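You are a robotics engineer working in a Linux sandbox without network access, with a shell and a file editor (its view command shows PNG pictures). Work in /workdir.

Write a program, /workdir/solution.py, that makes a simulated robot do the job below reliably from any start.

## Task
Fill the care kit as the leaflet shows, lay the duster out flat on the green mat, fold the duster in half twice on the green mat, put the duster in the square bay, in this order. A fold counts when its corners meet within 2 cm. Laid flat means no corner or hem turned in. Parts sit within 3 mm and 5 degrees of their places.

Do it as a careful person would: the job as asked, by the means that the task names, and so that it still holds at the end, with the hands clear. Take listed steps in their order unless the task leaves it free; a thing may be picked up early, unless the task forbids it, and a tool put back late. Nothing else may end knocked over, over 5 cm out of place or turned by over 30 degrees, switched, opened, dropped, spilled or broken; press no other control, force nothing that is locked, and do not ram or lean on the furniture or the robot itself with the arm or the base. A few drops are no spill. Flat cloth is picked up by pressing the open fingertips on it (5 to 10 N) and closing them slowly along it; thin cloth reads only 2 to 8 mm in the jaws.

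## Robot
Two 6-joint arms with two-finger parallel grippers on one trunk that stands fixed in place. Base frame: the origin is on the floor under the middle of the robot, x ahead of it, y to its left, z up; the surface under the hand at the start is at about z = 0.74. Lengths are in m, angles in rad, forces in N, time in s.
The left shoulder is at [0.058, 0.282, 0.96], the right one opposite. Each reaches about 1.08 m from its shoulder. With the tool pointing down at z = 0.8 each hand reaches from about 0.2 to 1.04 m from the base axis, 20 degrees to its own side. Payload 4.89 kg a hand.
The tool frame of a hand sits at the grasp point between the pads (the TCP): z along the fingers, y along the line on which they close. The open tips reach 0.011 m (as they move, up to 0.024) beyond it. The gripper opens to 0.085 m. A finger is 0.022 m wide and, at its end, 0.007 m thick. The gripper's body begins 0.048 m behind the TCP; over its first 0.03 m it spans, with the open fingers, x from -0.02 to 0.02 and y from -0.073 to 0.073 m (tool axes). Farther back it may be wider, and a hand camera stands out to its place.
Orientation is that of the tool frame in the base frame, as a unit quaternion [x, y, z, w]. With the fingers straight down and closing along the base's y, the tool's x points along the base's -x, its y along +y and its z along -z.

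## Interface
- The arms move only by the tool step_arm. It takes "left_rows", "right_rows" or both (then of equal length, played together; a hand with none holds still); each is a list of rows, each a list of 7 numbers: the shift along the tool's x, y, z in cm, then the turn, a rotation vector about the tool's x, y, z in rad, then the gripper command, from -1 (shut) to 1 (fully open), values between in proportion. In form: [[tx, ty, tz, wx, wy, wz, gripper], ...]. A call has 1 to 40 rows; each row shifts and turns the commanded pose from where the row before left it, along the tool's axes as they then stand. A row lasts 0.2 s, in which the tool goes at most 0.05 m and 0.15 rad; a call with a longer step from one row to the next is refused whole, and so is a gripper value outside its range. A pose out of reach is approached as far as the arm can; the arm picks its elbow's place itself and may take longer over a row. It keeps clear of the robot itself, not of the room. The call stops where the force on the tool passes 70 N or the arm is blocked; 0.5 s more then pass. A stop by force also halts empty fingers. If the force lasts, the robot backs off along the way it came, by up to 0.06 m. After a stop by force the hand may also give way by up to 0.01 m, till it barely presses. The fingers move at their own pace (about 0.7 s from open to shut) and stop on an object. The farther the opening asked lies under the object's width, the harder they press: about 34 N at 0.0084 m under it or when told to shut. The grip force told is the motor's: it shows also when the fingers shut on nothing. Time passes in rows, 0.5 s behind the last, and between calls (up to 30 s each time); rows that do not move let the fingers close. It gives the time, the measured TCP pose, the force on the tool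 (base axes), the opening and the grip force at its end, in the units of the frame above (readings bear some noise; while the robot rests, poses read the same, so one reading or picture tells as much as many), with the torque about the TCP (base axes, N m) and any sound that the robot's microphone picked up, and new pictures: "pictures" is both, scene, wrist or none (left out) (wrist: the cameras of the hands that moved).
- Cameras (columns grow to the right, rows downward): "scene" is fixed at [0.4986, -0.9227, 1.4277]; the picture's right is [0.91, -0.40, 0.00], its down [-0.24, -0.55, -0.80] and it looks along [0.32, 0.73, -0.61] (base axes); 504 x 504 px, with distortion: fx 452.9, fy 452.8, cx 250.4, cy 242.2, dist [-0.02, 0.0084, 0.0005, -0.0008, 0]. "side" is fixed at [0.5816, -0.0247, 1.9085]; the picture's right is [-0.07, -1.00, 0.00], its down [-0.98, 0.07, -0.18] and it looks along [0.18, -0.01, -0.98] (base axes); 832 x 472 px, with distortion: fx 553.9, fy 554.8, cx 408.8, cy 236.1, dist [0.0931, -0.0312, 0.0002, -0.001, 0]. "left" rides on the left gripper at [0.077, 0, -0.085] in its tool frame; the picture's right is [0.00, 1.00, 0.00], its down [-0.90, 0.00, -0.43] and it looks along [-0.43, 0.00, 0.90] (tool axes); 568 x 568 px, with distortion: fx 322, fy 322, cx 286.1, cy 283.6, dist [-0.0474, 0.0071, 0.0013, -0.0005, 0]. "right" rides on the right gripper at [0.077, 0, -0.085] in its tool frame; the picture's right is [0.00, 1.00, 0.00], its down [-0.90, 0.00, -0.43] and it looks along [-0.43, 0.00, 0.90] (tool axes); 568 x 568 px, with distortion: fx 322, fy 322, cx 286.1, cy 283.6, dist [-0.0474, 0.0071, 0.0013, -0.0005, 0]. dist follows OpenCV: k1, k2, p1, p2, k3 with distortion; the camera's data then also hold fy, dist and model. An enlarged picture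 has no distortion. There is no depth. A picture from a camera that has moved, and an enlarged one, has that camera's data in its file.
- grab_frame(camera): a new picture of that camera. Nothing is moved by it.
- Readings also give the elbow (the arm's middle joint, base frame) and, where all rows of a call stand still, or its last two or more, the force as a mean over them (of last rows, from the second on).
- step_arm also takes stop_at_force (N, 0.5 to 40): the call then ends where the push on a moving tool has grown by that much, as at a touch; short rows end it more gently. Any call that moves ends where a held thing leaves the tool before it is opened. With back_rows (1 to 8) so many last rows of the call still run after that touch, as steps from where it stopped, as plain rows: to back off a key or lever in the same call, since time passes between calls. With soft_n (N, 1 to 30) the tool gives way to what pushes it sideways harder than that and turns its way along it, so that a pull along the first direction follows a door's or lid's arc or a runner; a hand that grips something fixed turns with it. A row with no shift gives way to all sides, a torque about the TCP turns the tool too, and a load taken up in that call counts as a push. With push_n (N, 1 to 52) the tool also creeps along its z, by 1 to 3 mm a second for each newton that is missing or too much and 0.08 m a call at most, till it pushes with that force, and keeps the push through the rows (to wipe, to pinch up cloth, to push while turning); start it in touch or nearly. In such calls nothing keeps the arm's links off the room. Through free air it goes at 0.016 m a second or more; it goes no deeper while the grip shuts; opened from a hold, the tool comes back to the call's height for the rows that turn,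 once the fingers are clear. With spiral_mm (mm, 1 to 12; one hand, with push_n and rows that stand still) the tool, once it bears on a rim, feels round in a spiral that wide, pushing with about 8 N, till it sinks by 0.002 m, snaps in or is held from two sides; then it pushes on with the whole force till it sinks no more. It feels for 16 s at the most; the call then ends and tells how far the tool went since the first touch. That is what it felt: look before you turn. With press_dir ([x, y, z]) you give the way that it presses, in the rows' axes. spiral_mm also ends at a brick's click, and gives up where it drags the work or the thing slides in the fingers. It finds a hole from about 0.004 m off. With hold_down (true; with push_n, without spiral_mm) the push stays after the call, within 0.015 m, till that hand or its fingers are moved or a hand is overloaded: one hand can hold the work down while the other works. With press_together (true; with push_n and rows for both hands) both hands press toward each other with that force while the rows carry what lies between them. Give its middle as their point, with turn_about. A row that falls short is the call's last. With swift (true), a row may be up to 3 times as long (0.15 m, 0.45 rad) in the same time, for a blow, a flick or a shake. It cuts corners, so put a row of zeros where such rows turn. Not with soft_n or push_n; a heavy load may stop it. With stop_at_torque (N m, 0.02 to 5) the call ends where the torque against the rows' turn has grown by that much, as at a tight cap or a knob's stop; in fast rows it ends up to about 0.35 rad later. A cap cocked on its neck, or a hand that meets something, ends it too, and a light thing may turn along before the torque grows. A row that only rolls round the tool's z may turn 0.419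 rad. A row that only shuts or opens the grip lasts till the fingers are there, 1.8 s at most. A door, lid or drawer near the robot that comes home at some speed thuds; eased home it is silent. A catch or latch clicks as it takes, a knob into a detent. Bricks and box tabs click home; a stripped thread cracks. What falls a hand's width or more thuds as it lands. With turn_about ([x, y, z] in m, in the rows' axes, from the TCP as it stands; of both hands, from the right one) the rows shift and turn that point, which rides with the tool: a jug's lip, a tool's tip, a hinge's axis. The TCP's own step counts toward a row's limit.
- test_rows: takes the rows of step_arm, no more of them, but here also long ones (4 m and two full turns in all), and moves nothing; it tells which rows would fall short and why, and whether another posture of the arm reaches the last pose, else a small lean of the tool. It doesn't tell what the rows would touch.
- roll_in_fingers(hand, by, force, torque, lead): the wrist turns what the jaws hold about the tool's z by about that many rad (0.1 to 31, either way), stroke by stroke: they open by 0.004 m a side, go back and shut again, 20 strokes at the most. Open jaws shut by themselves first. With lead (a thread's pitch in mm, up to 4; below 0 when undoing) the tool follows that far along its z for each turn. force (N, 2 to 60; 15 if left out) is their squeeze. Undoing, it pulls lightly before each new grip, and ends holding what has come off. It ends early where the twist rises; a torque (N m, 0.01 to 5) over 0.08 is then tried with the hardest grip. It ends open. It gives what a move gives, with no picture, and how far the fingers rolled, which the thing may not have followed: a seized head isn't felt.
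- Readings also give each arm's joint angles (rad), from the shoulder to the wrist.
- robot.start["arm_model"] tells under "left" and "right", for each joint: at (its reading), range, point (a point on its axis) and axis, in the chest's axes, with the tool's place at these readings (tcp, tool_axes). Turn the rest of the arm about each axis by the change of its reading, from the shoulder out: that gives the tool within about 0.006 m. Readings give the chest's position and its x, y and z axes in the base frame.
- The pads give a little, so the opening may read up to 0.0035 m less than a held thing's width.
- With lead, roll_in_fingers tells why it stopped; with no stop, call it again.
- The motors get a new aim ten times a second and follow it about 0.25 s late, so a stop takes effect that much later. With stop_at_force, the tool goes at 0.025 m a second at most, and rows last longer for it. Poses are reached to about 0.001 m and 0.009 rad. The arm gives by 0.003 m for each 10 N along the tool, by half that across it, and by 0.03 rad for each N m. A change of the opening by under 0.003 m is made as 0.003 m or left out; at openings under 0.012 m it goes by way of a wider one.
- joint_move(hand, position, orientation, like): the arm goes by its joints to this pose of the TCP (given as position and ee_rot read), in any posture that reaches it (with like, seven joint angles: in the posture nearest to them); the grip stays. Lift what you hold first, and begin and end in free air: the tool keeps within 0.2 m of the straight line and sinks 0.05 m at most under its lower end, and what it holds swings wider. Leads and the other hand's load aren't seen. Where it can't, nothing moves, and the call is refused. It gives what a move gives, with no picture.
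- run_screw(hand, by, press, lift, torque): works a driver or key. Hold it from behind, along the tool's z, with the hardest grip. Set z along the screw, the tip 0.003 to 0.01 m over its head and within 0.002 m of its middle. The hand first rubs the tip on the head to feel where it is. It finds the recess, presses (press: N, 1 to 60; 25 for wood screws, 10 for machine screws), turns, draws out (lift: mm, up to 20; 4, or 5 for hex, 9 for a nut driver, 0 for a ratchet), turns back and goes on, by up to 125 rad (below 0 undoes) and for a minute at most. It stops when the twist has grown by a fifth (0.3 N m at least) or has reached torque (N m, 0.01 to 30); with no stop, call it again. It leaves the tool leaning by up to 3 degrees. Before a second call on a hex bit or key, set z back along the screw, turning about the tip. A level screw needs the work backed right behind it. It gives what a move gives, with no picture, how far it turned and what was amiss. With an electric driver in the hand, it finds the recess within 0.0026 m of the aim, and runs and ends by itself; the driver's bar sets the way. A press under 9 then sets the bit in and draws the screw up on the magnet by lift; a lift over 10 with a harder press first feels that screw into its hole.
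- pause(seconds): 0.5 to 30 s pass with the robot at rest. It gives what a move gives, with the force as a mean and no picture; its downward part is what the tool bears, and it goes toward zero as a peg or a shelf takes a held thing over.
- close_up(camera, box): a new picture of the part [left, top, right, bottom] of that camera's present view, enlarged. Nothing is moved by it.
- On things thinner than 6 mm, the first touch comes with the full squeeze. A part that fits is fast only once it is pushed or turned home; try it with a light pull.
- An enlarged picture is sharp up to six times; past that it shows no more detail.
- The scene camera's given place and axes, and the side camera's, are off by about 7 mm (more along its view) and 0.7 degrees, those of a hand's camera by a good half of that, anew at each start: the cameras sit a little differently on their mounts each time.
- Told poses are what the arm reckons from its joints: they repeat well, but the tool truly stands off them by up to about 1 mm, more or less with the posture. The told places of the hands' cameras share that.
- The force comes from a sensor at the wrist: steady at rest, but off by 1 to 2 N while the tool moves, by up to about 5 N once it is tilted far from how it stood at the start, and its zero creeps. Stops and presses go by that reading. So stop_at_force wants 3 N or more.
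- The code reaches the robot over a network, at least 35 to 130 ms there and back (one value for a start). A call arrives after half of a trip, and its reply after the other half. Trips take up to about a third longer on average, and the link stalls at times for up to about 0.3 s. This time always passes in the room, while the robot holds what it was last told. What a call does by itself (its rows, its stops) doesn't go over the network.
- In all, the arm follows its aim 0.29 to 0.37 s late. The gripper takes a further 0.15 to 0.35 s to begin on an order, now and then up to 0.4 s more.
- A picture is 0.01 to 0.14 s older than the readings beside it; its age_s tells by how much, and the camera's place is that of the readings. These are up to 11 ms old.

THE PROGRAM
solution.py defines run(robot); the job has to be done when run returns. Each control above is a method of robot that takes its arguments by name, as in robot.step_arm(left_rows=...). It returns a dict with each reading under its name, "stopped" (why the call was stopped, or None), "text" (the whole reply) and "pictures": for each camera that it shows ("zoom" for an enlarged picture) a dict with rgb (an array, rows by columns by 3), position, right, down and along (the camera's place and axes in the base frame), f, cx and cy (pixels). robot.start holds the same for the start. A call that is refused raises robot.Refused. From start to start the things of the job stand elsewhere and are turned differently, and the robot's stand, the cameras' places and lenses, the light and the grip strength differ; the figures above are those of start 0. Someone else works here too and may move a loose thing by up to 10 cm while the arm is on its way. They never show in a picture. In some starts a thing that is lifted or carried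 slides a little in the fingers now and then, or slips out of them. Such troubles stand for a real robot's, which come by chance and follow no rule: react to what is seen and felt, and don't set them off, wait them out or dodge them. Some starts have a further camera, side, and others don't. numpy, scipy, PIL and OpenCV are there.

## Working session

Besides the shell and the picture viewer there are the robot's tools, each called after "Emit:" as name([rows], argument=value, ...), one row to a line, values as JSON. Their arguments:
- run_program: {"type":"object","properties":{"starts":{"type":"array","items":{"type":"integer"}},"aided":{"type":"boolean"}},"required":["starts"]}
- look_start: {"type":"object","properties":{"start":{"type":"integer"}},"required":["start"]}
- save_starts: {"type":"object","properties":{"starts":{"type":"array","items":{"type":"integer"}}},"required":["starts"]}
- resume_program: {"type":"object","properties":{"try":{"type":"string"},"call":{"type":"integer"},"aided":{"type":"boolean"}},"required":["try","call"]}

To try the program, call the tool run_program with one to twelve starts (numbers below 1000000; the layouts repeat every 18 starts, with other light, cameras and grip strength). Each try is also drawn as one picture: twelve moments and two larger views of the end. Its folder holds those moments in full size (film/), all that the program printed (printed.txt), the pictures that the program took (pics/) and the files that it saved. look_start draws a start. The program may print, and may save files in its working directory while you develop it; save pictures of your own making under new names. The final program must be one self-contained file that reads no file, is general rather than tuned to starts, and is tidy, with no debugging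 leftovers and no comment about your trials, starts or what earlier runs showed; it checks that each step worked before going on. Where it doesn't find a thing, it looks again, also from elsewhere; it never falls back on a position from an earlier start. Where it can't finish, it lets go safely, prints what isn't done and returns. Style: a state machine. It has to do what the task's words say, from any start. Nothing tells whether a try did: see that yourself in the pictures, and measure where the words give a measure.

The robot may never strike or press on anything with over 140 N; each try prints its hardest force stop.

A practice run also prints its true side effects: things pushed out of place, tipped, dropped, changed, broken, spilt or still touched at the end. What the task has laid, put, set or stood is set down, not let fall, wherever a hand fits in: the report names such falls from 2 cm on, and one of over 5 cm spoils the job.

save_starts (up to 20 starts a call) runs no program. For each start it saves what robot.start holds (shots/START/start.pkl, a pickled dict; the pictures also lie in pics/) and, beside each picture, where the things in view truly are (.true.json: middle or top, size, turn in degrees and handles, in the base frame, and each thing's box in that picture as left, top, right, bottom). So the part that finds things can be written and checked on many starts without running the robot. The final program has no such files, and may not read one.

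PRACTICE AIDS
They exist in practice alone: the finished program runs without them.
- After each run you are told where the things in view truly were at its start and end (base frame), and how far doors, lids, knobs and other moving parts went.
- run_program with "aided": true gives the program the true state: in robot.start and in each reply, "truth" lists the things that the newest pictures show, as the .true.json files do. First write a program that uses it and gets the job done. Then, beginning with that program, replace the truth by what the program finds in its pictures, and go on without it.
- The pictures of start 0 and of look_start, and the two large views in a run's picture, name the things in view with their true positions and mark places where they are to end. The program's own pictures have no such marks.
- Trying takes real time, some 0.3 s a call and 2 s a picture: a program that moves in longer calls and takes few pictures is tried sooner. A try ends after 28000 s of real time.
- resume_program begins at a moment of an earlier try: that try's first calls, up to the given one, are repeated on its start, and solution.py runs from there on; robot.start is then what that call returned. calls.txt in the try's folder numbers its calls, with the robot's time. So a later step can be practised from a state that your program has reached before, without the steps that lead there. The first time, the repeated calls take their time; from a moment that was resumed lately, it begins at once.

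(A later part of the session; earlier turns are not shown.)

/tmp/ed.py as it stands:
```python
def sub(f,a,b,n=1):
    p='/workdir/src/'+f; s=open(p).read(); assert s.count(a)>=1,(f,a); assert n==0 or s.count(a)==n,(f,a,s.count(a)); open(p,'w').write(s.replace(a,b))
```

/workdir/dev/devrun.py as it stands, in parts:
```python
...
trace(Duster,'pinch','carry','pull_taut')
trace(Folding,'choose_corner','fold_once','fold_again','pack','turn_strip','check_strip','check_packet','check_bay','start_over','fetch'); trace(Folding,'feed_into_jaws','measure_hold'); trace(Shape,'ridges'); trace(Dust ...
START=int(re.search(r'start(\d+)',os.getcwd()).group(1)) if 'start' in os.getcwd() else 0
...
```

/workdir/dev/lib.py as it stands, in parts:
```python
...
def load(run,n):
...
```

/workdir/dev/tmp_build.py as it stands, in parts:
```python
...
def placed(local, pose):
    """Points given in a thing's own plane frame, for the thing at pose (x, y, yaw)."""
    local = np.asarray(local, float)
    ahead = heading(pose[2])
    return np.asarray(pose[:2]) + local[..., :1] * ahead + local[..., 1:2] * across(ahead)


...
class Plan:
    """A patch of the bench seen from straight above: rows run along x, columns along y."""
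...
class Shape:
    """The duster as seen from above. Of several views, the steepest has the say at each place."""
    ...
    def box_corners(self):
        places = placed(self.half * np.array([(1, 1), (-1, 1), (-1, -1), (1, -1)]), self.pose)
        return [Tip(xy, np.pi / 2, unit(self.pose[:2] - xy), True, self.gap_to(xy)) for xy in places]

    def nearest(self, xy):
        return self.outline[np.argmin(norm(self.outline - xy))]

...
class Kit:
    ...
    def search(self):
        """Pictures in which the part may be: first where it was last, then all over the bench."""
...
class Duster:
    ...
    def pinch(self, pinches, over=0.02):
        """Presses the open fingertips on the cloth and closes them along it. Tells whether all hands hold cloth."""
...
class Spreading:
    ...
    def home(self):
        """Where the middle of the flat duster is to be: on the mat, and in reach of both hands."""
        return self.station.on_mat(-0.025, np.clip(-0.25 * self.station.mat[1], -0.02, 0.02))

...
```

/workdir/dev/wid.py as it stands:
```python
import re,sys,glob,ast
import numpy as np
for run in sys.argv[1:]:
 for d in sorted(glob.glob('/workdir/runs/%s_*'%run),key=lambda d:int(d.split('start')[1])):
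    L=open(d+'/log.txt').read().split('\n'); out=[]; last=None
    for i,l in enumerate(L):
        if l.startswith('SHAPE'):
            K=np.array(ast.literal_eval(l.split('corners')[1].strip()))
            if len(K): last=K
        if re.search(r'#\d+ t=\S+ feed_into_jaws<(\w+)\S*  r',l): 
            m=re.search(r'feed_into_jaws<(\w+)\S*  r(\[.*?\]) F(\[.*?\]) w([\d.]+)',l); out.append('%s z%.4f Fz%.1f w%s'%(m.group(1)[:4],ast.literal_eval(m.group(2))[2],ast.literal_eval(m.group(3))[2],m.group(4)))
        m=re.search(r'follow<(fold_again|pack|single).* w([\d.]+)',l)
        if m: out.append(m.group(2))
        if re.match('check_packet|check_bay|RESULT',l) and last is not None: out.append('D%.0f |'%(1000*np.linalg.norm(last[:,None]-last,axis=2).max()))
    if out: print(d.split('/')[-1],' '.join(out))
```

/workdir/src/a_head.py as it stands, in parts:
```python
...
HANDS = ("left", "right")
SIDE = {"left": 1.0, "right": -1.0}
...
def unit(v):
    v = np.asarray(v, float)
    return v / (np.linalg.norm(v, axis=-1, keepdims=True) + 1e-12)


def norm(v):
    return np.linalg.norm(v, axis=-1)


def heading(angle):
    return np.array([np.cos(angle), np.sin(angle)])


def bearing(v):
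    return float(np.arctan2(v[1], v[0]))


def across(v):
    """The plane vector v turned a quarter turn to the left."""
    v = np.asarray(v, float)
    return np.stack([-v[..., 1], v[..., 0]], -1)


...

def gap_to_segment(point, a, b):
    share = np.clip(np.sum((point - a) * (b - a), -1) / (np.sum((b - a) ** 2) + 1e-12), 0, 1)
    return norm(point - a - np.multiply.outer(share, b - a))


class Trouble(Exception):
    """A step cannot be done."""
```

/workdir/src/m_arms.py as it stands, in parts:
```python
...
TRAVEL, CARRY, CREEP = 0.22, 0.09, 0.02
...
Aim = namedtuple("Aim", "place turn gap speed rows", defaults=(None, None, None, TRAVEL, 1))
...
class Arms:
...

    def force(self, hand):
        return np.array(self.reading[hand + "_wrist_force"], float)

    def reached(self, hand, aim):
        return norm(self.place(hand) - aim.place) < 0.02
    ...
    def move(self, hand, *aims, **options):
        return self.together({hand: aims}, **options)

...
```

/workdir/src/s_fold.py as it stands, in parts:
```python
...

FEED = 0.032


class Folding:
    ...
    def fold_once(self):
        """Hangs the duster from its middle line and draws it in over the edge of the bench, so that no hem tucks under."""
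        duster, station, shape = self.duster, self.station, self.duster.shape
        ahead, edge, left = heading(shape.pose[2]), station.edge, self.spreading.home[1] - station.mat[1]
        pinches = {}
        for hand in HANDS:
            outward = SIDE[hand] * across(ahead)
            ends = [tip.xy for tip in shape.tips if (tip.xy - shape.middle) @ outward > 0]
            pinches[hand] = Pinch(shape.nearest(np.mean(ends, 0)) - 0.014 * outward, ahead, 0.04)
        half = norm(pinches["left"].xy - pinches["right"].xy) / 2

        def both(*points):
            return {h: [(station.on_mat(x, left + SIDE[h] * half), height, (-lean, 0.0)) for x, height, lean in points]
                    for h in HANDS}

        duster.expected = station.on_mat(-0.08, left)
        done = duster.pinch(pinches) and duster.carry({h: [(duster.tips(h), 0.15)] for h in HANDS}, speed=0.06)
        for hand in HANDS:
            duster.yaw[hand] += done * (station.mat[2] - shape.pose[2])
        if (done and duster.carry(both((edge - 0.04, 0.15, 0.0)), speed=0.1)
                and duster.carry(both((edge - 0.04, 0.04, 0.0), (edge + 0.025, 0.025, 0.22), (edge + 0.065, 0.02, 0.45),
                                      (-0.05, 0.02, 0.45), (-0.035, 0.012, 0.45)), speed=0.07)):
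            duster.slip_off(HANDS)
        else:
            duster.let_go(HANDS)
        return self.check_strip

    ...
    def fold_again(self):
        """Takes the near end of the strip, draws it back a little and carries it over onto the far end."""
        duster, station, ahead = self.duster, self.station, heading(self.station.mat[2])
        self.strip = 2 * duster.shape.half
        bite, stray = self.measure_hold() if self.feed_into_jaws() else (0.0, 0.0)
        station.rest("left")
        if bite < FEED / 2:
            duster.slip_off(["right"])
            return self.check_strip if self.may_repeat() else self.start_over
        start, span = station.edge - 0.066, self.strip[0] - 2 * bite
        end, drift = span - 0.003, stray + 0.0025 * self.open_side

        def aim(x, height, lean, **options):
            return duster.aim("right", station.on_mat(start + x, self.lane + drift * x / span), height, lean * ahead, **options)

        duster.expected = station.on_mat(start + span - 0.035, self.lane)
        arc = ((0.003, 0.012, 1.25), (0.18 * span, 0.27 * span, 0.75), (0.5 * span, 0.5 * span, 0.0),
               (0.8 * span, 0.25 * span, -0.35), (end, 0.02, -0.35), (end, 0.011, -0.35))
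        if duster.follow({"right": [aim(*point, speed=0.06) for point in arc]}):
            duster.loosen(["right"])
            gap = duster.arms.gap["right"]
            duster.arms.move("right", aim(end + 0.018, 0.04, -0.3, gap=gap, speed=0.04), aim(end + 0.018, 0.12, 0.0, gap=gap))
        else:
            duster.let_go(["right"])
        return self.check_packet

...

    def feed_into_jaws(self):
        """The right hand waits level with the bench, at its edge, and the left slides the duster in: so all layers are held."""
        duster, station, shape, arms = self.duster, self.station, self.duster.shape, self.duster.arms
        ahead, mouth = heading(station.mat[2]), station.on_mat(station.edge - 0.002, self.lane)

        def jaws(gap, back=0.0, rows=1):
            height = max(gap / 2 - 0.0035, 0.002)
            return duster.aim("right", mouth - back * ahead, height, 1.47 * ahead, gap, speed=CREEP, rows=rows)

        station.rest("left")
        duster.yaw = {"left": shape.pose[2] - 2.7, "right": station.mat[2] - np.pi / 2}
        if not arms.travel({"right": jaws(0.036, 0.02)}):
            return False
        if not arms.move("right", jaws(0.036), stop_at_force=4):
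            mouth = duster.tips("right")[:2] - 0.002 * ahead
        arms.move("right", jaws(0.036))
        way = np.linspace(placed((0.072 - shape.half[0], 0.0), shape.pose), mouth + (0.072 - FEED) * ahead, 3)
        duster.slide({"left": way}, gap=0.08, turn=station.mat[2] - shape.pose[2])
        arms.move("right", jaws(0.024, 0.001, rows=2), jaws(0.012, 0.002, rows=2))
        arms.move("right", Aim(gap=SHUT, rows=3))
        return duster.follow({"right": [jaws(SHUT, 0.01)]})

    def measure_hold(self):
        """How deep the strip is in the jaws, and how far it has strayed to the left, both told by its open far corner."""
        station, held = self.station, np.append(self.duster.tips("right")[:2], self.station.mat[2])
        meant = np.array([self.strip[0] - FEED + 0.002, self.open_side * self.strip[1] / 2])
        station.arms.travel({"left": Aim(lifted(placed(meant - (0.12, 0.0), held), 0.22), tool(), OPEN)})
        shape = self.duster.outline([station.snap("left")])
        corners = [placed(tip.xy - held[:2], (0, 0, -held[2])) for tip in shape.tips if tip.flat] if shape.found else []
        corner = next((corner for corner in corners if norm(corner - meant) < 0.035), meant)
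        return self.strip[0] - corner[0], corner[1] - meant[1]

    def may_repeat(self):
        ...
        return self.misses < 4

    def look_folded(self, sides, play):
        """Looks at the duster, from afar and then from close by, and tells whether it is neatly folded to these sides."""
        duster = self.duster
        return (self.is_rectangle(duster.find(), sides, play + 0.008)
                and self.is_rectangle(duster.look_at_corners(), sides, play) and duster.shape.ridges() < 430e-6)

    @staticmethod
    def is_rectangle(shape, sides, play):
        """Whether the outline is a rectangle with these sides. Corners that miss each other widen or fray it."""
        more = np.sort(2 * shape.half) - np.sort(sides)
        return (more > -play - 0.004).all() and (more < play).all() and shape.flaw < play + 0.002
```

```bash
cd /workdir; cat > dev/f1c.py <<'E'
exec(open('/workdir/dev/lib.py').read())
R=[]
for run in sys.argv[1:]:
  for d in sorted(glob.glob('/workdir/runs/%s_*'%run),key=lambda d:int(d.split('start')[1])):
    L=open(d+'/log.txt').read().split('\n'); name=d.split('/')[-1]; P=None
    C=pickle.load(open(d+'/cal.pkl','rb'))
    for i,l in enumerate(L):
        if l.startswith('SHAPE'):
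            K=np.array(ast.literal_eval(l.split('corners')[1].strip())); last=(K,i)
        if l.startswith('pinch('): P=l; flat=last
        if l.startswith('check_strip') and P:
            ns=[]; 
            for k in range(flat[1]-1,0,-1):
                m=re.search(r'#(\d+) pic',L[k])
                if m: ns.append(int(m.group(1)))
                if 'slide' in L[k]: break
            s=Shape([load(name,n) for n in ns[::-1]],Plan(placed((0.06,0),C['mat']),0.32,0.75,0.002))
            K0=flat[0]; pl=[np.array(ast.literal_eval(m)) for m in re.findall(r'(?:left|right):\((\[.*?\])',P)]; P=None
            if len(pl)<2 or len(s.tips)!=4: print('skip',name); continue
            def sh(K0):
                o=np.argsort(-K0[:,1]); fl,nl=sorted(o[:2],key=lambda i:-K0[i,0]); fr,nr=sorted(o[2:],key=lambda i:-K0[i,0])
                return ((K0[fl,1]-K0[nl,1])+(K0[fr,1]-K0[nr,1]))/2*1000,-((K0[fl,0]-K0[fr,0])+(K0[nl,0]-K0[nr,0]))/2*1000,(fl,nl,fr,nr)
            side,hem,(fl,nl,fr,nr)=sh(K0); ms,mh,_=sh(np.array([t.xy for t in s.tips])); K=last[0]
            pin=-(pl[0][0]-pl[1][0])*1000
            anti=((K[fl,1]-K[nl,1])+(K[fr,1]-K[nr,1]))/2*1000; lon=((K[fl,0]-K[nl,0])-(K[fr,0]-K[nr,0]))/2*1000
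            R.append([side,hem,ms,mh,pin,anti,lon]); print(name,np.round(R[-1],1))
R=np.array(R); R=R[np.abs(R[:,5])<20]; np.save('/tmp/f1c.npy',R)
for y in (5,6):
  for cols in ([2,4],[2,3,4],[0,1,4]):
    A=R[:,cols]; c=np.linalg.lstsq(A,R[:,y],rcond=None)[0]; print(y,cols,c,R[:,y].std(),(A@c-R[:,y]).std())
E
time python3 dev/f1c.py 060 061 074
```

```text
060_start97 [16.   8.5 14.6  7.   6.6  4.   0.5]
060_start99 [14.5 10.5 13.6 11.5  9.8  2.   1. ]
060_start100 [ 9.   4.5 10.2  4.4  3.1  2.5 -1.5]
060_start101 [ 1.5 -1.5  1.1  0.8  0.1 -1.  -1.5]
060_start102 [ 3.  -5.   2.9 -7.3 -6.6  5.   0.5]
060_start103 [ 8.   6.5  6.4 12.7 10.8  1.5 -3. ]
060_start104 [-7.5 -2.  -6.3 -1.9 -2.4 -2.   1.5]
060_start105 [ 4.5  3.   6.6  2.7  2.4  1.  -1.5]
060_start106 [ 3.  -4.   2.  -3.5 -2.3  1.5  1. ]
060_start107 [-2.5  4.  -1.8  5.6  5.9 -2.5  1. ]
061_start109 [-2.  -3.5 -2.8 -2.5 -3.1 -1.   0. ]
061_start109 [ 4.5  2.   2.1  4.7  3.6  1.  -5. ]
061_start111 [-12.5 -14.  -12.8 -12.8 -11.5   0.5  -0.5]
061_start111 [ 0.  -6.5 -3.4 -6.  -5.  -1.  -4.5]
061_start113 [14.5 12.  13.2  7.4  6.9  2.5  0.5]
061_start113 [-20.5 -14.5 -15.1  -8.8  -8.   -6.5   1. ]
061_start115 [ 2.5 -6.5  3.5 -7.9 -9.1  5.   0. ]
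061_start115 [-7.5 -5.  -6.8 -0.4  2.3 -5.  -1. ]
061_start117 [-2.   2.  -2.4  6.   7.5 -5.   0. ]
061_start117 [-18.  -14.  -13.1  -8.4  -6.4  -4.5  -2.5]
061_start119 [-5.  -1.  -6.5 -0.4 -0.8 -4.5 -1. ]
061_start119 [13.   0.5 13.2 -4.3 -3.6  5.   2. ]
074_start120 [-17.5  -7.  -12.   -1.2  -1.1  -9.   -6.5]
074_start121 [11.5 10.5  8.7  4.7  4.6 -1.  -3. ]
074_start122 [5.5 6.5 3.9 0.7 1.8 3.  0.5]
074_start123 [ 5.5 15.   7.8 11.3 11.2 -4.5  0.5]
074_start124 [11.5  4.5 11.3 -0.2 -1.   8.   2.5]
074_start125 [-11.5  -0.5  -9.6   3.3   4.1 -11.   -4.5]
074_start126 [-12.   -6.5 -13.2  -2.2  -1.3  -6.   -1.5]
074_start127 [17.  10.  16.4  6.8  5.1  4.   4.5]
074_start128 [ 3.  -0.   4.1 -3.7 -4.5  4.   3. ]
074_start129 [-13.  -12.   -9.9  -7.6  -8.9  -3.   -5. ]
074_start130 [-1.   6.   0.4  5.2  4.6 -6.   0. ]
074_start131 [-7.5 -3.  -9.1 -4.5 -2.9 -3.  -1. ]
5 [2, 4] [ 0.5205 -0.4846] 4.401262008383047 1.778091502258369
5 [2, 3, 4] [ 0.5182  0.0338 -0.5183] 4.401262008383047 1.7787829597642433
5 [0, 1, 4] [ 0.52   -0.1169 -0.4029] 4.401262008383047 1.5743298023147085
6 [2, 4] [ 0.1587 -0.1171] 2.425400833708164 2.080724107312921
6 [2, 3, 4] [ 0.1892 -0.4569  0.3393] 2.425400833708164 2.025019866815251
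6 [0, 1, 4] [ 0.0312  0.2885 -0.3346] 2.425400833708164 2.0547740379380994
real	0m11.523s
user	0m10.088s
sys	0m1.555s
```

```bash
cd /workdir; cat /tmp/ed.py; cat > /tmp/e1.py <<'E'
exec(open('/tmp/ed.py').read())
sub('s_fold.py','''FEED = 0.032
''','''FEED = 0.032
USUAL_BITE = 0.0235
''')
sub('s_fold.py','''        ahead, edge, left = heading(shape.pose[2]), station.edge, self.spreading.home[1] - station.mat[1]
        pinches = {}
        for hand in HANDS:
            outward = SIDE[hand] * across(ahead)
            ends = [tip.xy for tip in shape.tips if (tip.xy - shape.middle) @ outward > 0]
            pinches[hand] = Pinch(shape.nearest(np.mean(ends, 0)) - 0.014 * outward, ahead, 0.04)
        half = norm(pinches["left"].xy - pinches["right"].xy) / 2
''','''        edge, left, pinches = station.edge, self.spreading.home[1] - station.mat[1], self.middle_line(shape)
        half = norm(pinches["left"].xy - pinches["right"].xy) / 2
''')
sub('s_fold.py','''            duster.yaw[hand] += done * (station.mat[2] - shape.pose[2])
''','''            duster.yaw[hand] += done * (station.mat[2] - bearing(pinches[hand].closing))
''')
sub('s_fold.py','''    def feed_into_jaws(self):
''','''    @staticmethod
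    def middle_line(shape):
        """Pinches in the middles of the side hems. On a sheared duster their line is set more nearly square to these hems."""
        far_left, near_left, near_right, far_right = (min((tip.xy for tip in shape.tips), key=lambda xy: norm(xy - corner.xy))
                                                      for corner in shape.box_corners())
        ahead = unit(far_left + far_right - near_left - near_right)
        middles = {"left": shape.nearest((far_left + near_left) / 2), "right": shape.nearest((far_right + near_right) / 2)}
        skew = (middles["left"] - middles["right"]) @ ahead
        return {h: Pinch(middles[h] - SIDE[h] * (0.014 * across(ahead) + skew / 4 * ahead), ahead, 0.04) for h in HANDS}

    def feed_into_jaws(self):
''')
sub('s_fold.py','''        bite, stray = self.measure_hold() if self.feed_into_jaws() else (0.0, 0.0)
''','''        bite = self.measure_bite() if self.feed_into_jaws() else 0.0
''')
sub('s_fold.py','''        start, span = station.edge - 0.066, self.strip[0] - 2 * bite
        end, drift = span - 0.003, stray + 0.0025 * self.open_side
''','''        start, span = station.edge - 0.066, self.strip[0] - bite - (bite + 3 * USUAL_BITE) / 4
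        end, drift = span - 0.005, 0.001 * self.open_side
''')
sub('s_fold.py','''            gap = duster.arms.gap["right"]
            duster.arms.move("right", aim(end + 0.018, 0.04, -0.3, gap=gap, speed=0.04), aim(end + 0.018, 0.12, 0.0, gap=gap))
''','''            duster.arms.move("right", aim(end + 0.018, 0.04, -0.3, gap=duster.arms.gap["right"], speed=0.04),
                             Aim(gap=0.045, rows=5), aim(end + 0.018, 0.12, 0.0, gap=0.045, speed=CARRY))
''')
sub('s_fold.py','''    def measure_hold(self):
        """How deep the strip is in the jaws, and how far it has strayed to the left, both told by its open far corner."""
''','''    def measure_bite(self):
        """How deep the strip is in the jaws, told by the place of its open far corner."""
''')
sub('s_fold.py','''        corner = next((corner for corner in corners if norm(corner - meant) < 0.035), meant)
        return self.strip[0] - corner[0], corner[1] - meant[1]
''','''        return next((self.strip[0] - corner[0] for corner in corners if norm(corner - meant) < 0.035), USUAL_BITE)
''')
sub('s_fold.py','''self.strip[0] - FEED + 0.002, self''','''self.strip[0] - USUAL_BITE, self''')
sub('a_head.py','''def gap_to_segment(point, a, b):
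    share = np.clip(np.sum((point - a) * (b - a), -1) / (np.sum((b - a) ** 2) + 1e-12), 0, 1)
    return norm(point - a - np.multiply.outer(share, b - a))


''','')
sub('m_arms.py','''    def force(self, hand):
        return np.array(self.reading[hand + "_wrist_force"], float)

''','')
sub('../dev/devrun.py',"'measure_hold'","'measure_bite'")
E
python3 /tmp/e1.py; grep -n "gap_to_segment\|\.force(" src/*.py; sed -n '/^def job/,$p' dev/f2.py | head -5; cat dev/f2.py; grep -n "pack\|slip_off\|feed" runs/074_start124/log.txt | tail -32 | cut -c1-220
```

```text
def sub(f,a,b,n=1):
    p='/workdir/src/'+f; s=open(p).read(); assert s.count(a)>=1,(f,a); assert n==0 or s.count(a)==n,(f,a,s.count(a)); open(p,'w').write(s.replace(a,b))
def jaw(st,hand,xy,height,yaw,lean,skew,gap=SHUT,**o):
    turn=Rot.from_euler('z',yaw)*leaning((lean,0))*leaning((0,-SIDE[hand]*skew))*tool(SIDE[hand]*np.pi/2)
    return Aim(lifted(xy,height)-turn.apply(tip_reach(gap)*UP),turn,gap,**o)
def report(fo,tag):
    du=fo.duster; st=fo.station; du.find(); K=corners()
    log('RESULT',tag,K.tolist()); D=norm(K[:,None]-K)
    print('RESULT',tag,'3D %.0f xy %.0f'%(1000*D.max(),1000*norm(K[:,None,:2]-K[:,:2]).max()),np.round(1000*(K-np.append(K[np.argmin(K[:,2]),:2],0.741))).tolist(),np.round(2000*du.shape.half))
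    zoom(st,HANDS[int(du.shape.middle[1]<0)],du.shape.middle,0.12,tag)
def single(fo,P,tag):
    du=fo.duster; st=fo.station; ahead=heading(st.mat[2]); fo.strip=2*du.shape.half
    start,span=st.edge-0.069,fo.strip[0]-2*BITE
    fo.feed_into_jaws(0.0)
    def aim(x,h,lean,**o): return du.aim('right',st.on_mat(start+x,fo.lane),h,lean*ahead,**o)
    for k,part in enumerate(P['arc'](span)):
        du.follow({'right':[aim(*p,speed=0.06) for p in part]})
        scene(st,du.tips('right')[:2],'%s.%d'%(tag,k),h=0.05,half=0.16)
    du.slip_off(['right']); du.expected=st.on_mat(start+span-0.035,fo.lane)
    report(fo,tag)
def double(fo,P,tag):
    du=fo.duster; st=fo.station; arms=du.arms; sh=du.shape; yaw=st.mat[2]; skew=P['skew']; over=P.get('over',0.034)
    lane=np.clip(-st.mat[1],-0.075,0.08); st.rest('right'); du.yaw['left']=sh.pose[2]-np.pi/2
    du.slide({'left':np.linspace(placed((0.09-sh.half[0],0),sh.pose),st.on_mat(st.edge-over+0.09,lane),3)},gap=0.08,turn=yaw-sh.pose[2])
    L=2*sh.half[0]; du.expected=st.on_mat(-0.1,lane); sh=du.find(); scene(st,st.on_mat(st.edge,lane),tag+' over',h=0.0,half=0.16)
    end=np.append(placed((sh.half[0]-L,0),sh.pose),sh.pose[2]); mouth=placed(st.on_mat(st.edge,lane)-end[:2],(0,0,-end[2]))[0]-0.003-0.011*np.sin(skew)
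    log('END',end,'bite',mouth); w=sh.half[1]-P.get('inset',0.028)
    def both(x,h,lean,**o): return {hd:jaw(st,hd,placed((x,SIDE[hd]*w),end),h,end[2],lean,skew,**o) for hd in HANDS}
    def go(*pts,**o):
        A=[both(*p,**o) for p in pts]; return {hd:[a[hd] for a in A] for hd in HANDS}
    st.rest(*HANDS)
    if not arms.travel(both(mouth-0.045,0.0,1.5,gap=0.045)): print('travel failed'); scene(st,end[:2],'fail',half=0.4); return
    arms.together(go((mouth,0.0,1.5),gap=0.045,speed=CREEP),stop_at_force=4)
    arms.together({hd:[both(mouth,0.002,1.5,gap=g,rows=2)[hd] for g in (0.026,0.012)]+[Aim(gap=SHUT,rows=3)] for hd in HANDS})
    scene(st,end[:2],tag+' held',h=0.02,half=0.25)
    start,span=mouth-0.06,L-2*mouth
    for k,part in enumerate(P['arc'](span)):
        du.follow(go(*[(start+x,h,l) for x,h,l in part],speed=0.06))
        scene(st,du.tips('right')[:2],'%s.%d'%(tag,k),h=0.05,half=0.2)
    du.loosen(HANDS)
    arms.together({hd:[Aim(arms.place(hd)-0.035*arms.turn(hd).apply(UP),speed=0.04),Aim(lifted(du.tips(hd)-0.035*arms.turn(hd).apply(UP)+(0,SIDE[hd]*0.1,0),0.14),tool(SIDE[hd]*np.pi/2))] for hd in HANDS})
    du.expected=placed((start+span-0.035,0),end)
    report(fo,tag)
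def watch(st,xy):
    turn=leaning((0,-0.6))*tool(-np.pi/2); st.arms.travel({'left':Aim(lifted(np.add(xy,(-0.02,0.2)),0.06),turn,OPEN)})
def peek(st,p,tag,half=0.11):
    v=View(st.robot.grab_frame(camera='left')['pictures']['left'],mount=st.mount['left']); u=v.pixels(p); r=half*v.focal[0]/norm(p-v.place)
    box=[int(np.clip(a,0,567)) for a in (u[0]-r,u[1]-r,u[0]+r,u[1]+r)]
    im=v.rgb[box[1]:box[3],box[0]:box[2]][::-1].astype(np.uint8); im=cv2.resize(im,(380,380),interpolation=cv2.INTER_CUBIC)
    cv2.putText(im,tag,(4,26),0,0.9,(255,255,255),2); cv2.imwrite('z%02d.png'%NZ[0],im[:,:,::-1]); NZ[0]+=1
    K=corners(); t=np.array(st.arms.place('right'))+st.arms.turn('right').apply(0.0245*UP); near=K[np.argsort(norm(K-t))[:2]] if len(K) else K
    log('PEEK',tag,np.round(1000*(K-t)).tolist())
def single(fo,P,tag):
    du=fo.duster; st=fo.station; ahead=heading(st.mat[2]); fo.strip=2*du.shape.half; aside=P.get('aside',0.0)*fo.open_side
    start,span=st.edge-0.069,fo.strip[0]-2*BITE
    fo.feed_into_jaws(aside)
    if P.get('watch',1): watch(st,st.on_mat(-0.16,fo.lane)); peek(st,du.tips('right')+(0,0.05,0),tag+' held')
    def aim(x,h,lean,**o): return du.aim('right',st.on_mat(start+x,fo.lane+aside),h,lean*ahead,**o)
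    for k,part in enumerate(P['arc'](span)):
        du.follow({'right':[aim(*p,speed=P.get('speed',0.06)) for p in part]})
        if P.get('watch',1): peek(st,du.tips('right')+(0,0.05,-0.02),'%s.%d'%(tag,k))
    du.slip_off(['right']); du.expected=st.on_mat(start+span-0.035,fo.lane)
    report(fo,tag)
437:   #304 t=701/1316 travel<rest<feed_into_jaws  l[0.6201, 0.2916, 0.9798] F[0.1, 0.5, 0.0] w80.2 
438:   #305 t=707/1323 travel<feed_into_jaws<fold_again  r[0.533, -0.0776, 0.7568] F[-1.3, -0.9, -1.0] w36.0 
439:   #306 t=708/1325 feed_into_jaws<fold_again {'stop_at_force': 4} r[0.5526, -0.079, 0.7567] F[-1.8, -1.1, -1.4] w36.0 
440:   #307 t=709/1326 feed_into_jaws<fold_again  r[0.5527, -0.079, 0.7566] F[-1.1, -1.3, -1.5] w36.0 
441:   #308 t=715/1332 travel<slide<feed_into_jaws  l[0.6858, -0.0794, 0.7817] F[-0.3, 0.3, 0.3] w79.9 
442:   #309 t=718/1337 slide<feed_into_jaws<fold_again {'stop_at_force': 3} l[0.6864, -0.0796, 0.7552] F[-0.4, 0.3, 1.0] w80.2 STOP stopped in row 8 (left hand): the force on the tool changed by as much as was asked; the
443:   #310 t=721/1349 slide<feed_into_jaws<fold_again {'push_n': 4} l[0.6173, -0.0791, 0.7548] F[0.9, 0.3, 3.0] w80.9 
444:   #311 t=722/1353 slide<feed_into_jaws<fold_again  l[0.6169, -0.0783, 0.8131] F[-0.1, 0.2, -0.1] w80.2 
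445:   #312 t=724/1358 feed_into_jaws<fold_again  r[0.5503, -0.0789, 0.7451] F[-1.1, -1.4, -0.9] w11.6 
446:   #313 t=726/1364 feed_into_jaws<fold_again  r[0.5503, -0.0789, 0.745] F[-1.0, -0.9, -1.2] w2.4 
447:   #314 t=727/1368 follow<feed_into_jaws<fold_again  r[0.5422, -0.0792, 0.7442] F[-1.2, -0.9, -1.6] w2.4 
448:feed_into_jaws() -> True
456:fold_again() -> check_packet
474:check_packet() -> pack
475:   #334 t=776/1494 travel<look<view_pockets<pack  r[0.8846, -0.4323, 0.8844] F[-0.9, -0.5, -0.2] w85.3 
478:   #336 t=780/1499 travel<rest<feed_into_jaws  l[0.6194, 0.2902, 0.9798] F[0.0, -0.1, 0.1] w85.3 
479:   #337 t=785/1504 travel<feed_into_jaws<pack  r[0.532, -0.0799, 0.7586] F[-1.5, -0.9, -1.7] w36.4 
480:   #338 t=787/1506 feed_into_jaws<pack {'stop_at_force': 4} r[0.5536, -0.0784, 0.7574] F[-2.0, -1.3, -1.9] w36.4 
481:   #339 t=788/1507 feed_into_jaws<pack  r[0.5528, -0.0796, 0.7563] F[-1.5, -1.0, -1.5] w36.4 
482:   #340 t=794/1512 travel<slide<feed_into_jaws  l[0.716, -0.0793, 0.7829] F[0.0, 0.0, 0.6] w79.9 
483:   #341 t=796/1520 slide<feed_into_jaws<pack {'stop_at_force': 3} l[0.7167, -0.0789, 0.757] F[0.1, 0.0, 2.1] w80.2 STOP stopped in row 8 (left hand): the force on the tool changed by as much as was asked; the c
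484:   #342 t=800/1546 slide<feed_into_jaws<pack {'push_n': 4} l[0.6174, -0.0793, 0.7564] F[1.9, -0.2, 4.3] w80.9 
485:   #343 t=801/1553 slide<feed_into_jaws<pack  l[0.6164, -0.079, 0.8148] F[0.0, 0.1, 0.0] w80.2 
486:   #344 t=803/1562 feed_into_jaws<pack  r[0.5505, -0.079, 0.7454] F[-1.8, -0.5, -1.7] w11.6 
487:   #345 t=805/1574 feed_into_jaws<pack  r[0.5504, -0.079, 0.7454] F[-1.6, -0.5, -2.1] w8.8 
488:   #346 t=807/1581 follow<feed_into_jaws<pack  r[0.5414, -0.0788, 0.7448] F[-1.4, -0.7, -1.9] w8.5 
489:feed_into_jaws() -> True
490:   #347 t=812/1612 travel<rest<pack  l[0.6178, 0.2906, 0.9791] F[-0.2, -0.3, -0.1] w79.9 
491:   #348 t=821/1682 follow<pack  r[0.7385, -0.4755, 0.78] F[-1.5, -0.6, 2.5] w3.7 
492:   #349 t=822/1690 loosen<slip_off<pack  r[0.7385, -0.4753, 0.7788] F[-1.5, -1.1, 0.2] w15.6 
493:   #350 t=824/1697 slip_off<pack  r[0.7383, -0.4781, 0.8605] F[-0.9, -0.7, 0.0] w15.6 
494:pack() -> check_bay
```

```bash
cd /workdir; cat dev/zs.py; python3 dev/zs.py 330 6 074; python3 dev/wid.py 074 061 060 | tail -40
```

```text
exec(open('/workdir/dev/lib.py').read())
fs=[f for r in sys.argv[3:] for f in sorted(glob.glob('/workdir/runs/%s_start*/z*.png'%r))]
tile([cv2.imread(f)[:,:,::-1] for f in fs],int(sys.argv[2]),H=int(sys.argv[1]))
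074_start120 fold z0.7568 Fz-1.9 w36.9 fold z0.7454 Fz-1.8 w11.6 fold z0.7454 Fz-1.7 w2.5 2.5 D22 | pack z0.7565 Fz-2.2 w35.9 pack z0.7452 Fz-2.0 w13.1 pack z0.7451 Fz-2.3 w11.2 10.8 D25 |
074_start121 fold z0.7564 Fz-5.7 w35.8 fold z0.7452 Fz-5.5 w11.5 fold z0.7452 Fz-5.2 w2.6 2.6 D20 | pack z0.7564 Fz-5.6 w36.5 pack z0.7452 Fz-5.3 w12.2 pack z0.7451 Fz-5.1 w3.5 3.5 D10 |
074_start122 fold z0.7571 Fz1.3 w35.6 fold z0.7449 Fz1.1 w11.5 fold z0.7449 Fz1.5 w3.6 3.6 D92 |
074_start123 fold z0.7571 Fz4.5 w36.0 fold z0.7454 Fz5.1 w12.0 fold z0.7454 Fz5.6 w2.4 2.4 D13 | pack z0.7569 Fz5.2 w36.5 pack z0.7455 Fz5.1 w11.5 pack z0.7455 Fz4.9 w4.8 4.0 D9 |
074_start124 fold z0.7566 Fz-1.5 w36.0 fold z0.7451 Fz-0.9 w11.6 fold z0.7450 Fz-1.2 w2.4 2.4 D16 | pack z0.7563 Fz-1.5 w36.4 pack z0.7454 Fz-1.7 w11.6 pack z0.7454 Fz-2.1 w8.8 3.7 D28 |
074_start125 fold z0.7571 Fz-2.3 w36.3 fold z0.7452 Fz-2.5 w11.5 fold z0.7452 Fz-2.2 w2.5 2.5 D15 | pack z0.7570 Fz-2.4 w36.3 pack z0.7450 Fz-2.6 w11.2 pack z0.7450 Fz-2.2 w8.7 3.7 D16 |
074_start126 fold z0.7562 Fz-0.8 w35.6 fold z0.7456 Fz-1.4 w12.3 fold z0.7455 Fz-1.3 w3.1 3.1 D13 | pack z0.7571 Fz-0.9 w36.4 pack z0.7453 Fz-0.6 w11.5 pack z0.7453 Fz-0.3 w3.9 3.9 D11 |
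074_start127 fold z0.7571 Fz1.6 w36.4 fold z0.7453 Fz2.4 w12.0 fold z0.7453 Fz2.6 w2.4 2.4 D14 | pack z0.7569 Fz1.7 w36.4 pack z0.7452 Fz2.1 w12.0 pack z0.7451 Fz2.0 w4.0 3.6 D16 |
074_start128 fold z0.7567 Fz1.7 w36.5 fold z0.7450 Fz2.4 w12.2 fold z0.7450 Fz2.4 w2.6 2.6 D10 | pack z0.7569 Fz2.3 w35.8 pack z0.7450 Fz2.5 w12.8 pack z0.7449 Fz2.7 w9.9 7.0 D12 |
074_start129 fold z0.7571 Fz1.3 w35.6 fold z0.7448 Fz1.4 w12.5 fold z0.7447 Fz1.5 w2.4 2.4 D11 | pack z0.7562 Fz1.3 w36.8 pack z0.7452 Fz1.9 w12.0 pack z0.7451 Fz2.0 w4.8 4.8 D11 |
074_start130 fold z0.7565 Fz-3.0 w36.4 fold z0.7451 Fz-3.0 w12.0 fold z0.7450 Fz-2.8 w2.4 2.4 D19 | pack z0.7574 Fz-3.6 w36.0 pack z0.7452 Fz-3.0 w11.6 pack z0.7454 Fz-1.6 w4.0 4.0 D15 |
074_start131 fold z0.7568 Fz-0.2 w36.0 fold z0.7454 Fz0.4 w11.7 fold z0.7454 Fz0.7 w2.4 2.4 D7 | pack z0.7569 Fz0.3 w36.0 pack z0.7451 Fz0.6 w11.7 pack z0.7451 Fz0.7 w3.9 3.6 D8 |
061_start109 fold z0.7445 Fz-0.5 w2.8 2.8 D18 | pack z0.7445 Fz-1.0 w4.0 3.7 D16 | fold z0.7447 Fz-1.5 w2.5 2.5 D23 |
061_start111 fold z0.7445 Fz-1.3 w9.6 3.3 D26 | fold z0.7448 Fz-0.1 w3.7 3.7 D35 |
061_start113 fold z0.7440 Fz1.6 w2.6 2.6 D14 | pack z0.7445 Fz1.8 w5.1 3.5 D14 |
061_start115 fold z0.7442 Fz1.7 w2.4 2.4 D16 | pack z0.7447 Fz2.0 w6.0 3.6 D17 | fold z0.7446 Fz1.5 w2.4 2.4 D22 | pack z0.7447 Fz2.9 w4.0 4.0 D21 |
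061_start117 fold z0.7442 Fz2.2 w2.4 2.4 D23 | pack z0.7448 Fz2.5 w4.0 3.6 D23 | fold z0.7450 Fz2.3 w2.7 2.7 D28 | pack z0.7444 Fz2.4 w4.0 3.6 D25 |
061_start119 fold z0.7441 Fz-0.1 w2.2 2.2 D17 | pack z0.7451 Fz-0.1 w4.4 4.1 D15 | fold z0.7452 Fz1.1 w2.2 3.0 D24 | pack z0.7442 Fz0.9 w11.8 10.0 D22 |
060_start97 fold z0.7450 Fz-2.4 w2.5 D98 | pack z0.7449 Fz-2.1 w6.8 3.7 D102 |
060_start99 fold z0.7452 Fz0.6 w2.5 D21 | pack z0.7446 Fz1.1 w4.5 3.9 D24 |
060_start100 fold z0.7445 Fz2.4 w2.5 D14 | pack z0.7442 Fz1.9 w4.0 4.0 D11 |
060_start101 fold z0.7447 Fz-3.8 w2.3 D15 | pack z0.7448 Fz-4.0 w4.0 3.6 D14 |
060_start102 fold z0.7448 Fz0.3 w2.6 D14 | pack z0.7444 Fz0.1 w12.8 12.2 D14 |
060_start103 fold z0.7449 Fz-1.3 w2.4 D22 | pack z0.7445 Fz-0.9 w7.2 3.6 D20 |
060_start104 fold z0.7445 Fz-1.0 w2.5 D16 | pack z0.7446 Fz-0.6 w4.7 4.7 D11 |
060_start105 fold z0.7449 Fz2.1 w2.4 D10 | pack z0.7445 Fz2.2 w4.4 4.1 D13 |
060_start106 fold z0.7445 Fz2.0 w2.3 D89 | pack z0.7446 Fz1.4 w5.2 4.9 D34 |
060_start107 fold z0.7446 Fz2.4 w2.4 D16 | pack z0.7446 Fz3.1 w4.1 4.1 D13 |
```

View /workdir/dev/m.png

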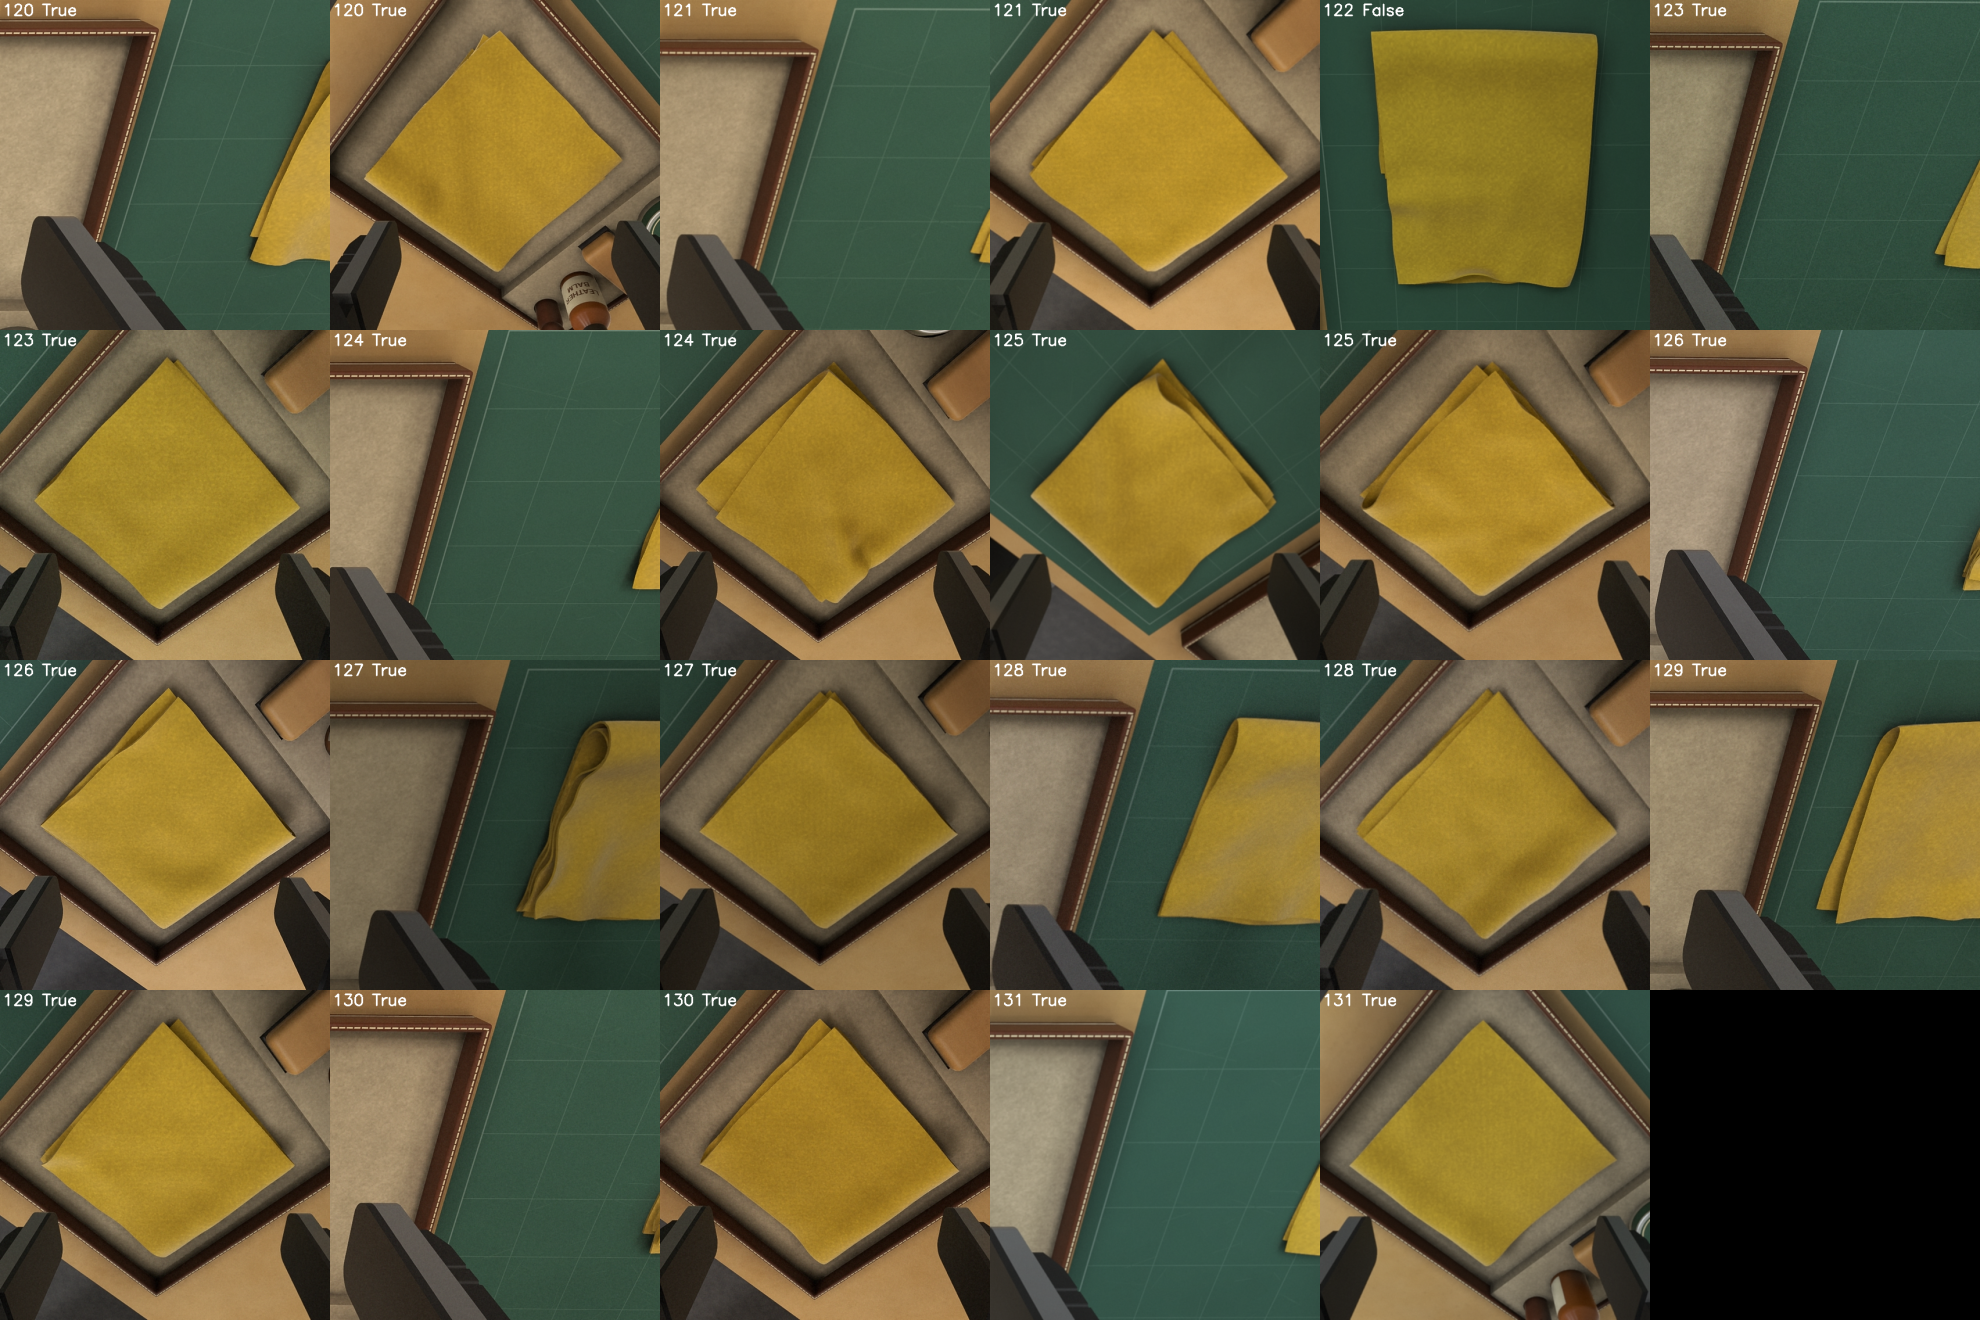

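```bash
cd /workdir; cat src/b_view.py | sed -n 1,110p; cat > dev/lay.py <<'E'
exec(open('/workdir/dev/lib.py').read())
S=[]
for run in sys.argv[1:]:
  for d in sorted(glob.glob('/workdir/runs/%s_*'%run),key=lambda d:int(d.split('start')[1])):
    L=open(d+'/log.txt').read().split('\n'); name=d.split('/')[-1]; C=pickle.load(open(d+'/cal.pkl','rb'))
    for i,l in enumerate(L):
        if l.startswith('SHAPE'): K=np.array(ast.literal_eval(l.split('corners')[1].strip()))
        if re.match('check_(packet|bay|strip)',l):
            ns=[]
            for k in range(i-1,0,-1):
                m=re.search(r'#(\d+) pic',L[k])
                if m and not L[k+1].startswith('ZOOM'): ns.append(int(m.group(1)))
                if re.match(r'(fold_again|pack|fold_once|turn_strip)\(\)',L[k]) : break
            try: vs=[load(name,n) for n in ns[::-1]]
            except Exception as e: print(name,e); continue
            if len(vs)<5: continue
            s=Shape(vs,Plan(placed((0.06,0),C['mat']),0.32,0.75,0.002)); S.append((name,l[6:9],K,s))
pickle.dump(S,open('/tmp/lay.pkl','wb')); print(len(S))
E
time python3 dev/lay.py 060 061 074
```

```text
# ---------------------------------------------------------------- pictures

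RED, BLUE, LIGHT = np.eye(3)
BENCH_TONE = np.array([0.24, -0.48, 4.92])


def tones(rgb):
    """Log colour: red over green, blue over green, and brightness."""
    logs = np.log(rgb + 4.0)
    return np.stack([logs[..., 0] - logs[..., 1], logs[..., 2] - logs[..., 1], logs[..., 1]], -1)


class View:
    """A picture with its camera.

    mount corrects the camera's told place (shift and turn, in its own axes). bench is the tone in
    which this camera shows the bench; all tones are reckoned from it, which takes out a colour cast.
    """

    def __init__(self, picture, on_hand=True, mount=None, bench=None):
        self.rgb = np.asarray(picture["rgb"], np.float32)
        self.tone = tones(cv2.GaussianBlur(self.rgb, (0, 0), 0.8)) - (BENCH_TONE if bench is None else bench)
        self.likeness = {}
        self.told_place = np.asarray(picture["position"], float)
        self.told_axes = np.column_stack([picture[k] for k in ("right", "down", "along")])
        self.focal = np.array([picture["f"], picture.get("fy", picture["f"])], float)
        self.centre = np.array([picture["cx"], picture["cy"]], float)
        self.dist = np.asarray(picture.get("dist", np.zeros(5)), float)
        self.on_hand = on_hand
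        self.set_mount(np.zeros(6) if mount is None else mount)

    def set_mount(self, mount):
        self.place = self.told_place + self.told_axes @ mount[:3]
        self.axes = self.told_axes @ Rot.from_rotvec(mount[3:]).as_matrix()

    def _slopes(self, points):
        local = (np.asarray(points, float) - self.place) @ self.axes
        return local[..., :2] / np.maximum(local[..., 2:], 1e-3)

    def pixels(self, points):
        slopes = np.clip(self._slopes(points), -2, 2)
        x, y = slopes[..., 0], slopes[..., 1]
        k1, k2, p1, p2, k3 = self.dist
        r2 = x * x + y * y
        k = 1 + r2 * (k1 + r2 * (k2 + r2 * k3))
        bent = np.stack([x * k + 2 * p1 * x * y + p2 * (r2 + 2 * x * x),
                         y * k + p1 * (r2 + 2 * y * y) + 2 * p2 * x * y], -1)
        return bent * self.focal + self.centre

    def sees(self, points):
        """Which points lie in the picture and clear of the hand's own open fingers."""
        uv, slopes = self.pixels(points), self._slopes(points)
        rows, columns = self.rgb.shape[:2]
        seen = (uv > 1).all(-1) & (uv < (columns - 2, rows - 2)).all(-1)
        seen &= (np.abs(slopes) < 1.5).all(-1)
        if self.on_hand:
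            seen &= (slopes[..., 1] < 0.11) | (np.abs(slopes[..., 0]) < 0.27) & (slopes[..., 1] < 0.55)
        return seen

    def at(self, uv, image):
        """Interpolated values of an image of the picture's size at these pixels."""
        flat = np.asarray(uv, np.float32).reshape(-1, 2)
        padded = np.pad(flat, ((0, -len(flat) % 1024), (0, 0))).reshape(-1, 1024, 2)
        values = cv2.remap(image, padded, None, cv2.INTER_LINEAR, borderMode=cv2.BORDER_REPLICATE)
        return values.reshape(-1, *image.shape[2:])[:len(flat)].reshape(uv.shape[:-1] + image.shape[2:])

    def tones_at(self, points):
        return self.at(self.pixels(points), self.tone.astype(np.float32))

    def onto(self, uv, z):
        """Where the rays through these pixels meet the level z."""
        slopes = cv2.undistortPoints(((uv - self.centre) / self.focal).reshape(-1, 1, 2),
                                     np.eye(3), self.dist).reshape(-1, 2)
        rays = np.column_stack([slopes, np.ones(len(slopes))]) @ self.axes.T
        return self.place[:2] + rays[:, :2] * ((z - self.place[2]) / rays[:, 2])[:, None]


class Plan:
    """A patch of the bench seen from straight above: rows run along x, columns along y."""

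    def __init__(self, centre, half_x, half_y, cell):
        self.cell = cell
        self.origin = np.asarray(centre[:2], float) - (half_x, half_y)
        shape = int(2 * half_x / cell) + 1, int(2 * half_y / cell) + 1
        self.xy = self.origin + cell * np.moveaxis(np.indices(shape), 0, -1)

    def outline(self, mask):
        """The outer border of the mask's largest piece, anticlockwise as seen from above."""
        borders, _ = cv2.findContours(mask.astype(np.uint8), cv2.RETR_EXTERNAL, cv2.CHAIN_APPROX_NONE)
        border = self.origin + self.cell * max(borders, key=cv2.contourArea)[:, 0, ::-1]
        return border if cv2.contourArea(border.astype(np.float32), True) > 0 else border[::-1]


def is_green(tone):
    return (tone @ RED < -0.35) & (tone @ BLUE < 0.6) & (tone @ LIGHT > -1.6)


def is_wood(tone, cast=0.3):
    """Whether a tone is the bench's, seen with so much colour cast at most."""
    return (np.abs(tone @ RED) < cast) & (np.abs(tone @ BLUE) < 0.2 + cast / 2) & (tone @ LIGHT > -0.85)


def largest(mask):
    labels, count = ndimage.label(mask)
    if not count:
        return mask
    return labels == 1 + np.argmax(np.bincount(labels.ravel())[1:])

bash: 15028 Killed                     python3 dev/lay.py 060 061 074

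real	0m28.259s
user	0m17.513s
sys	0m8.022s
```

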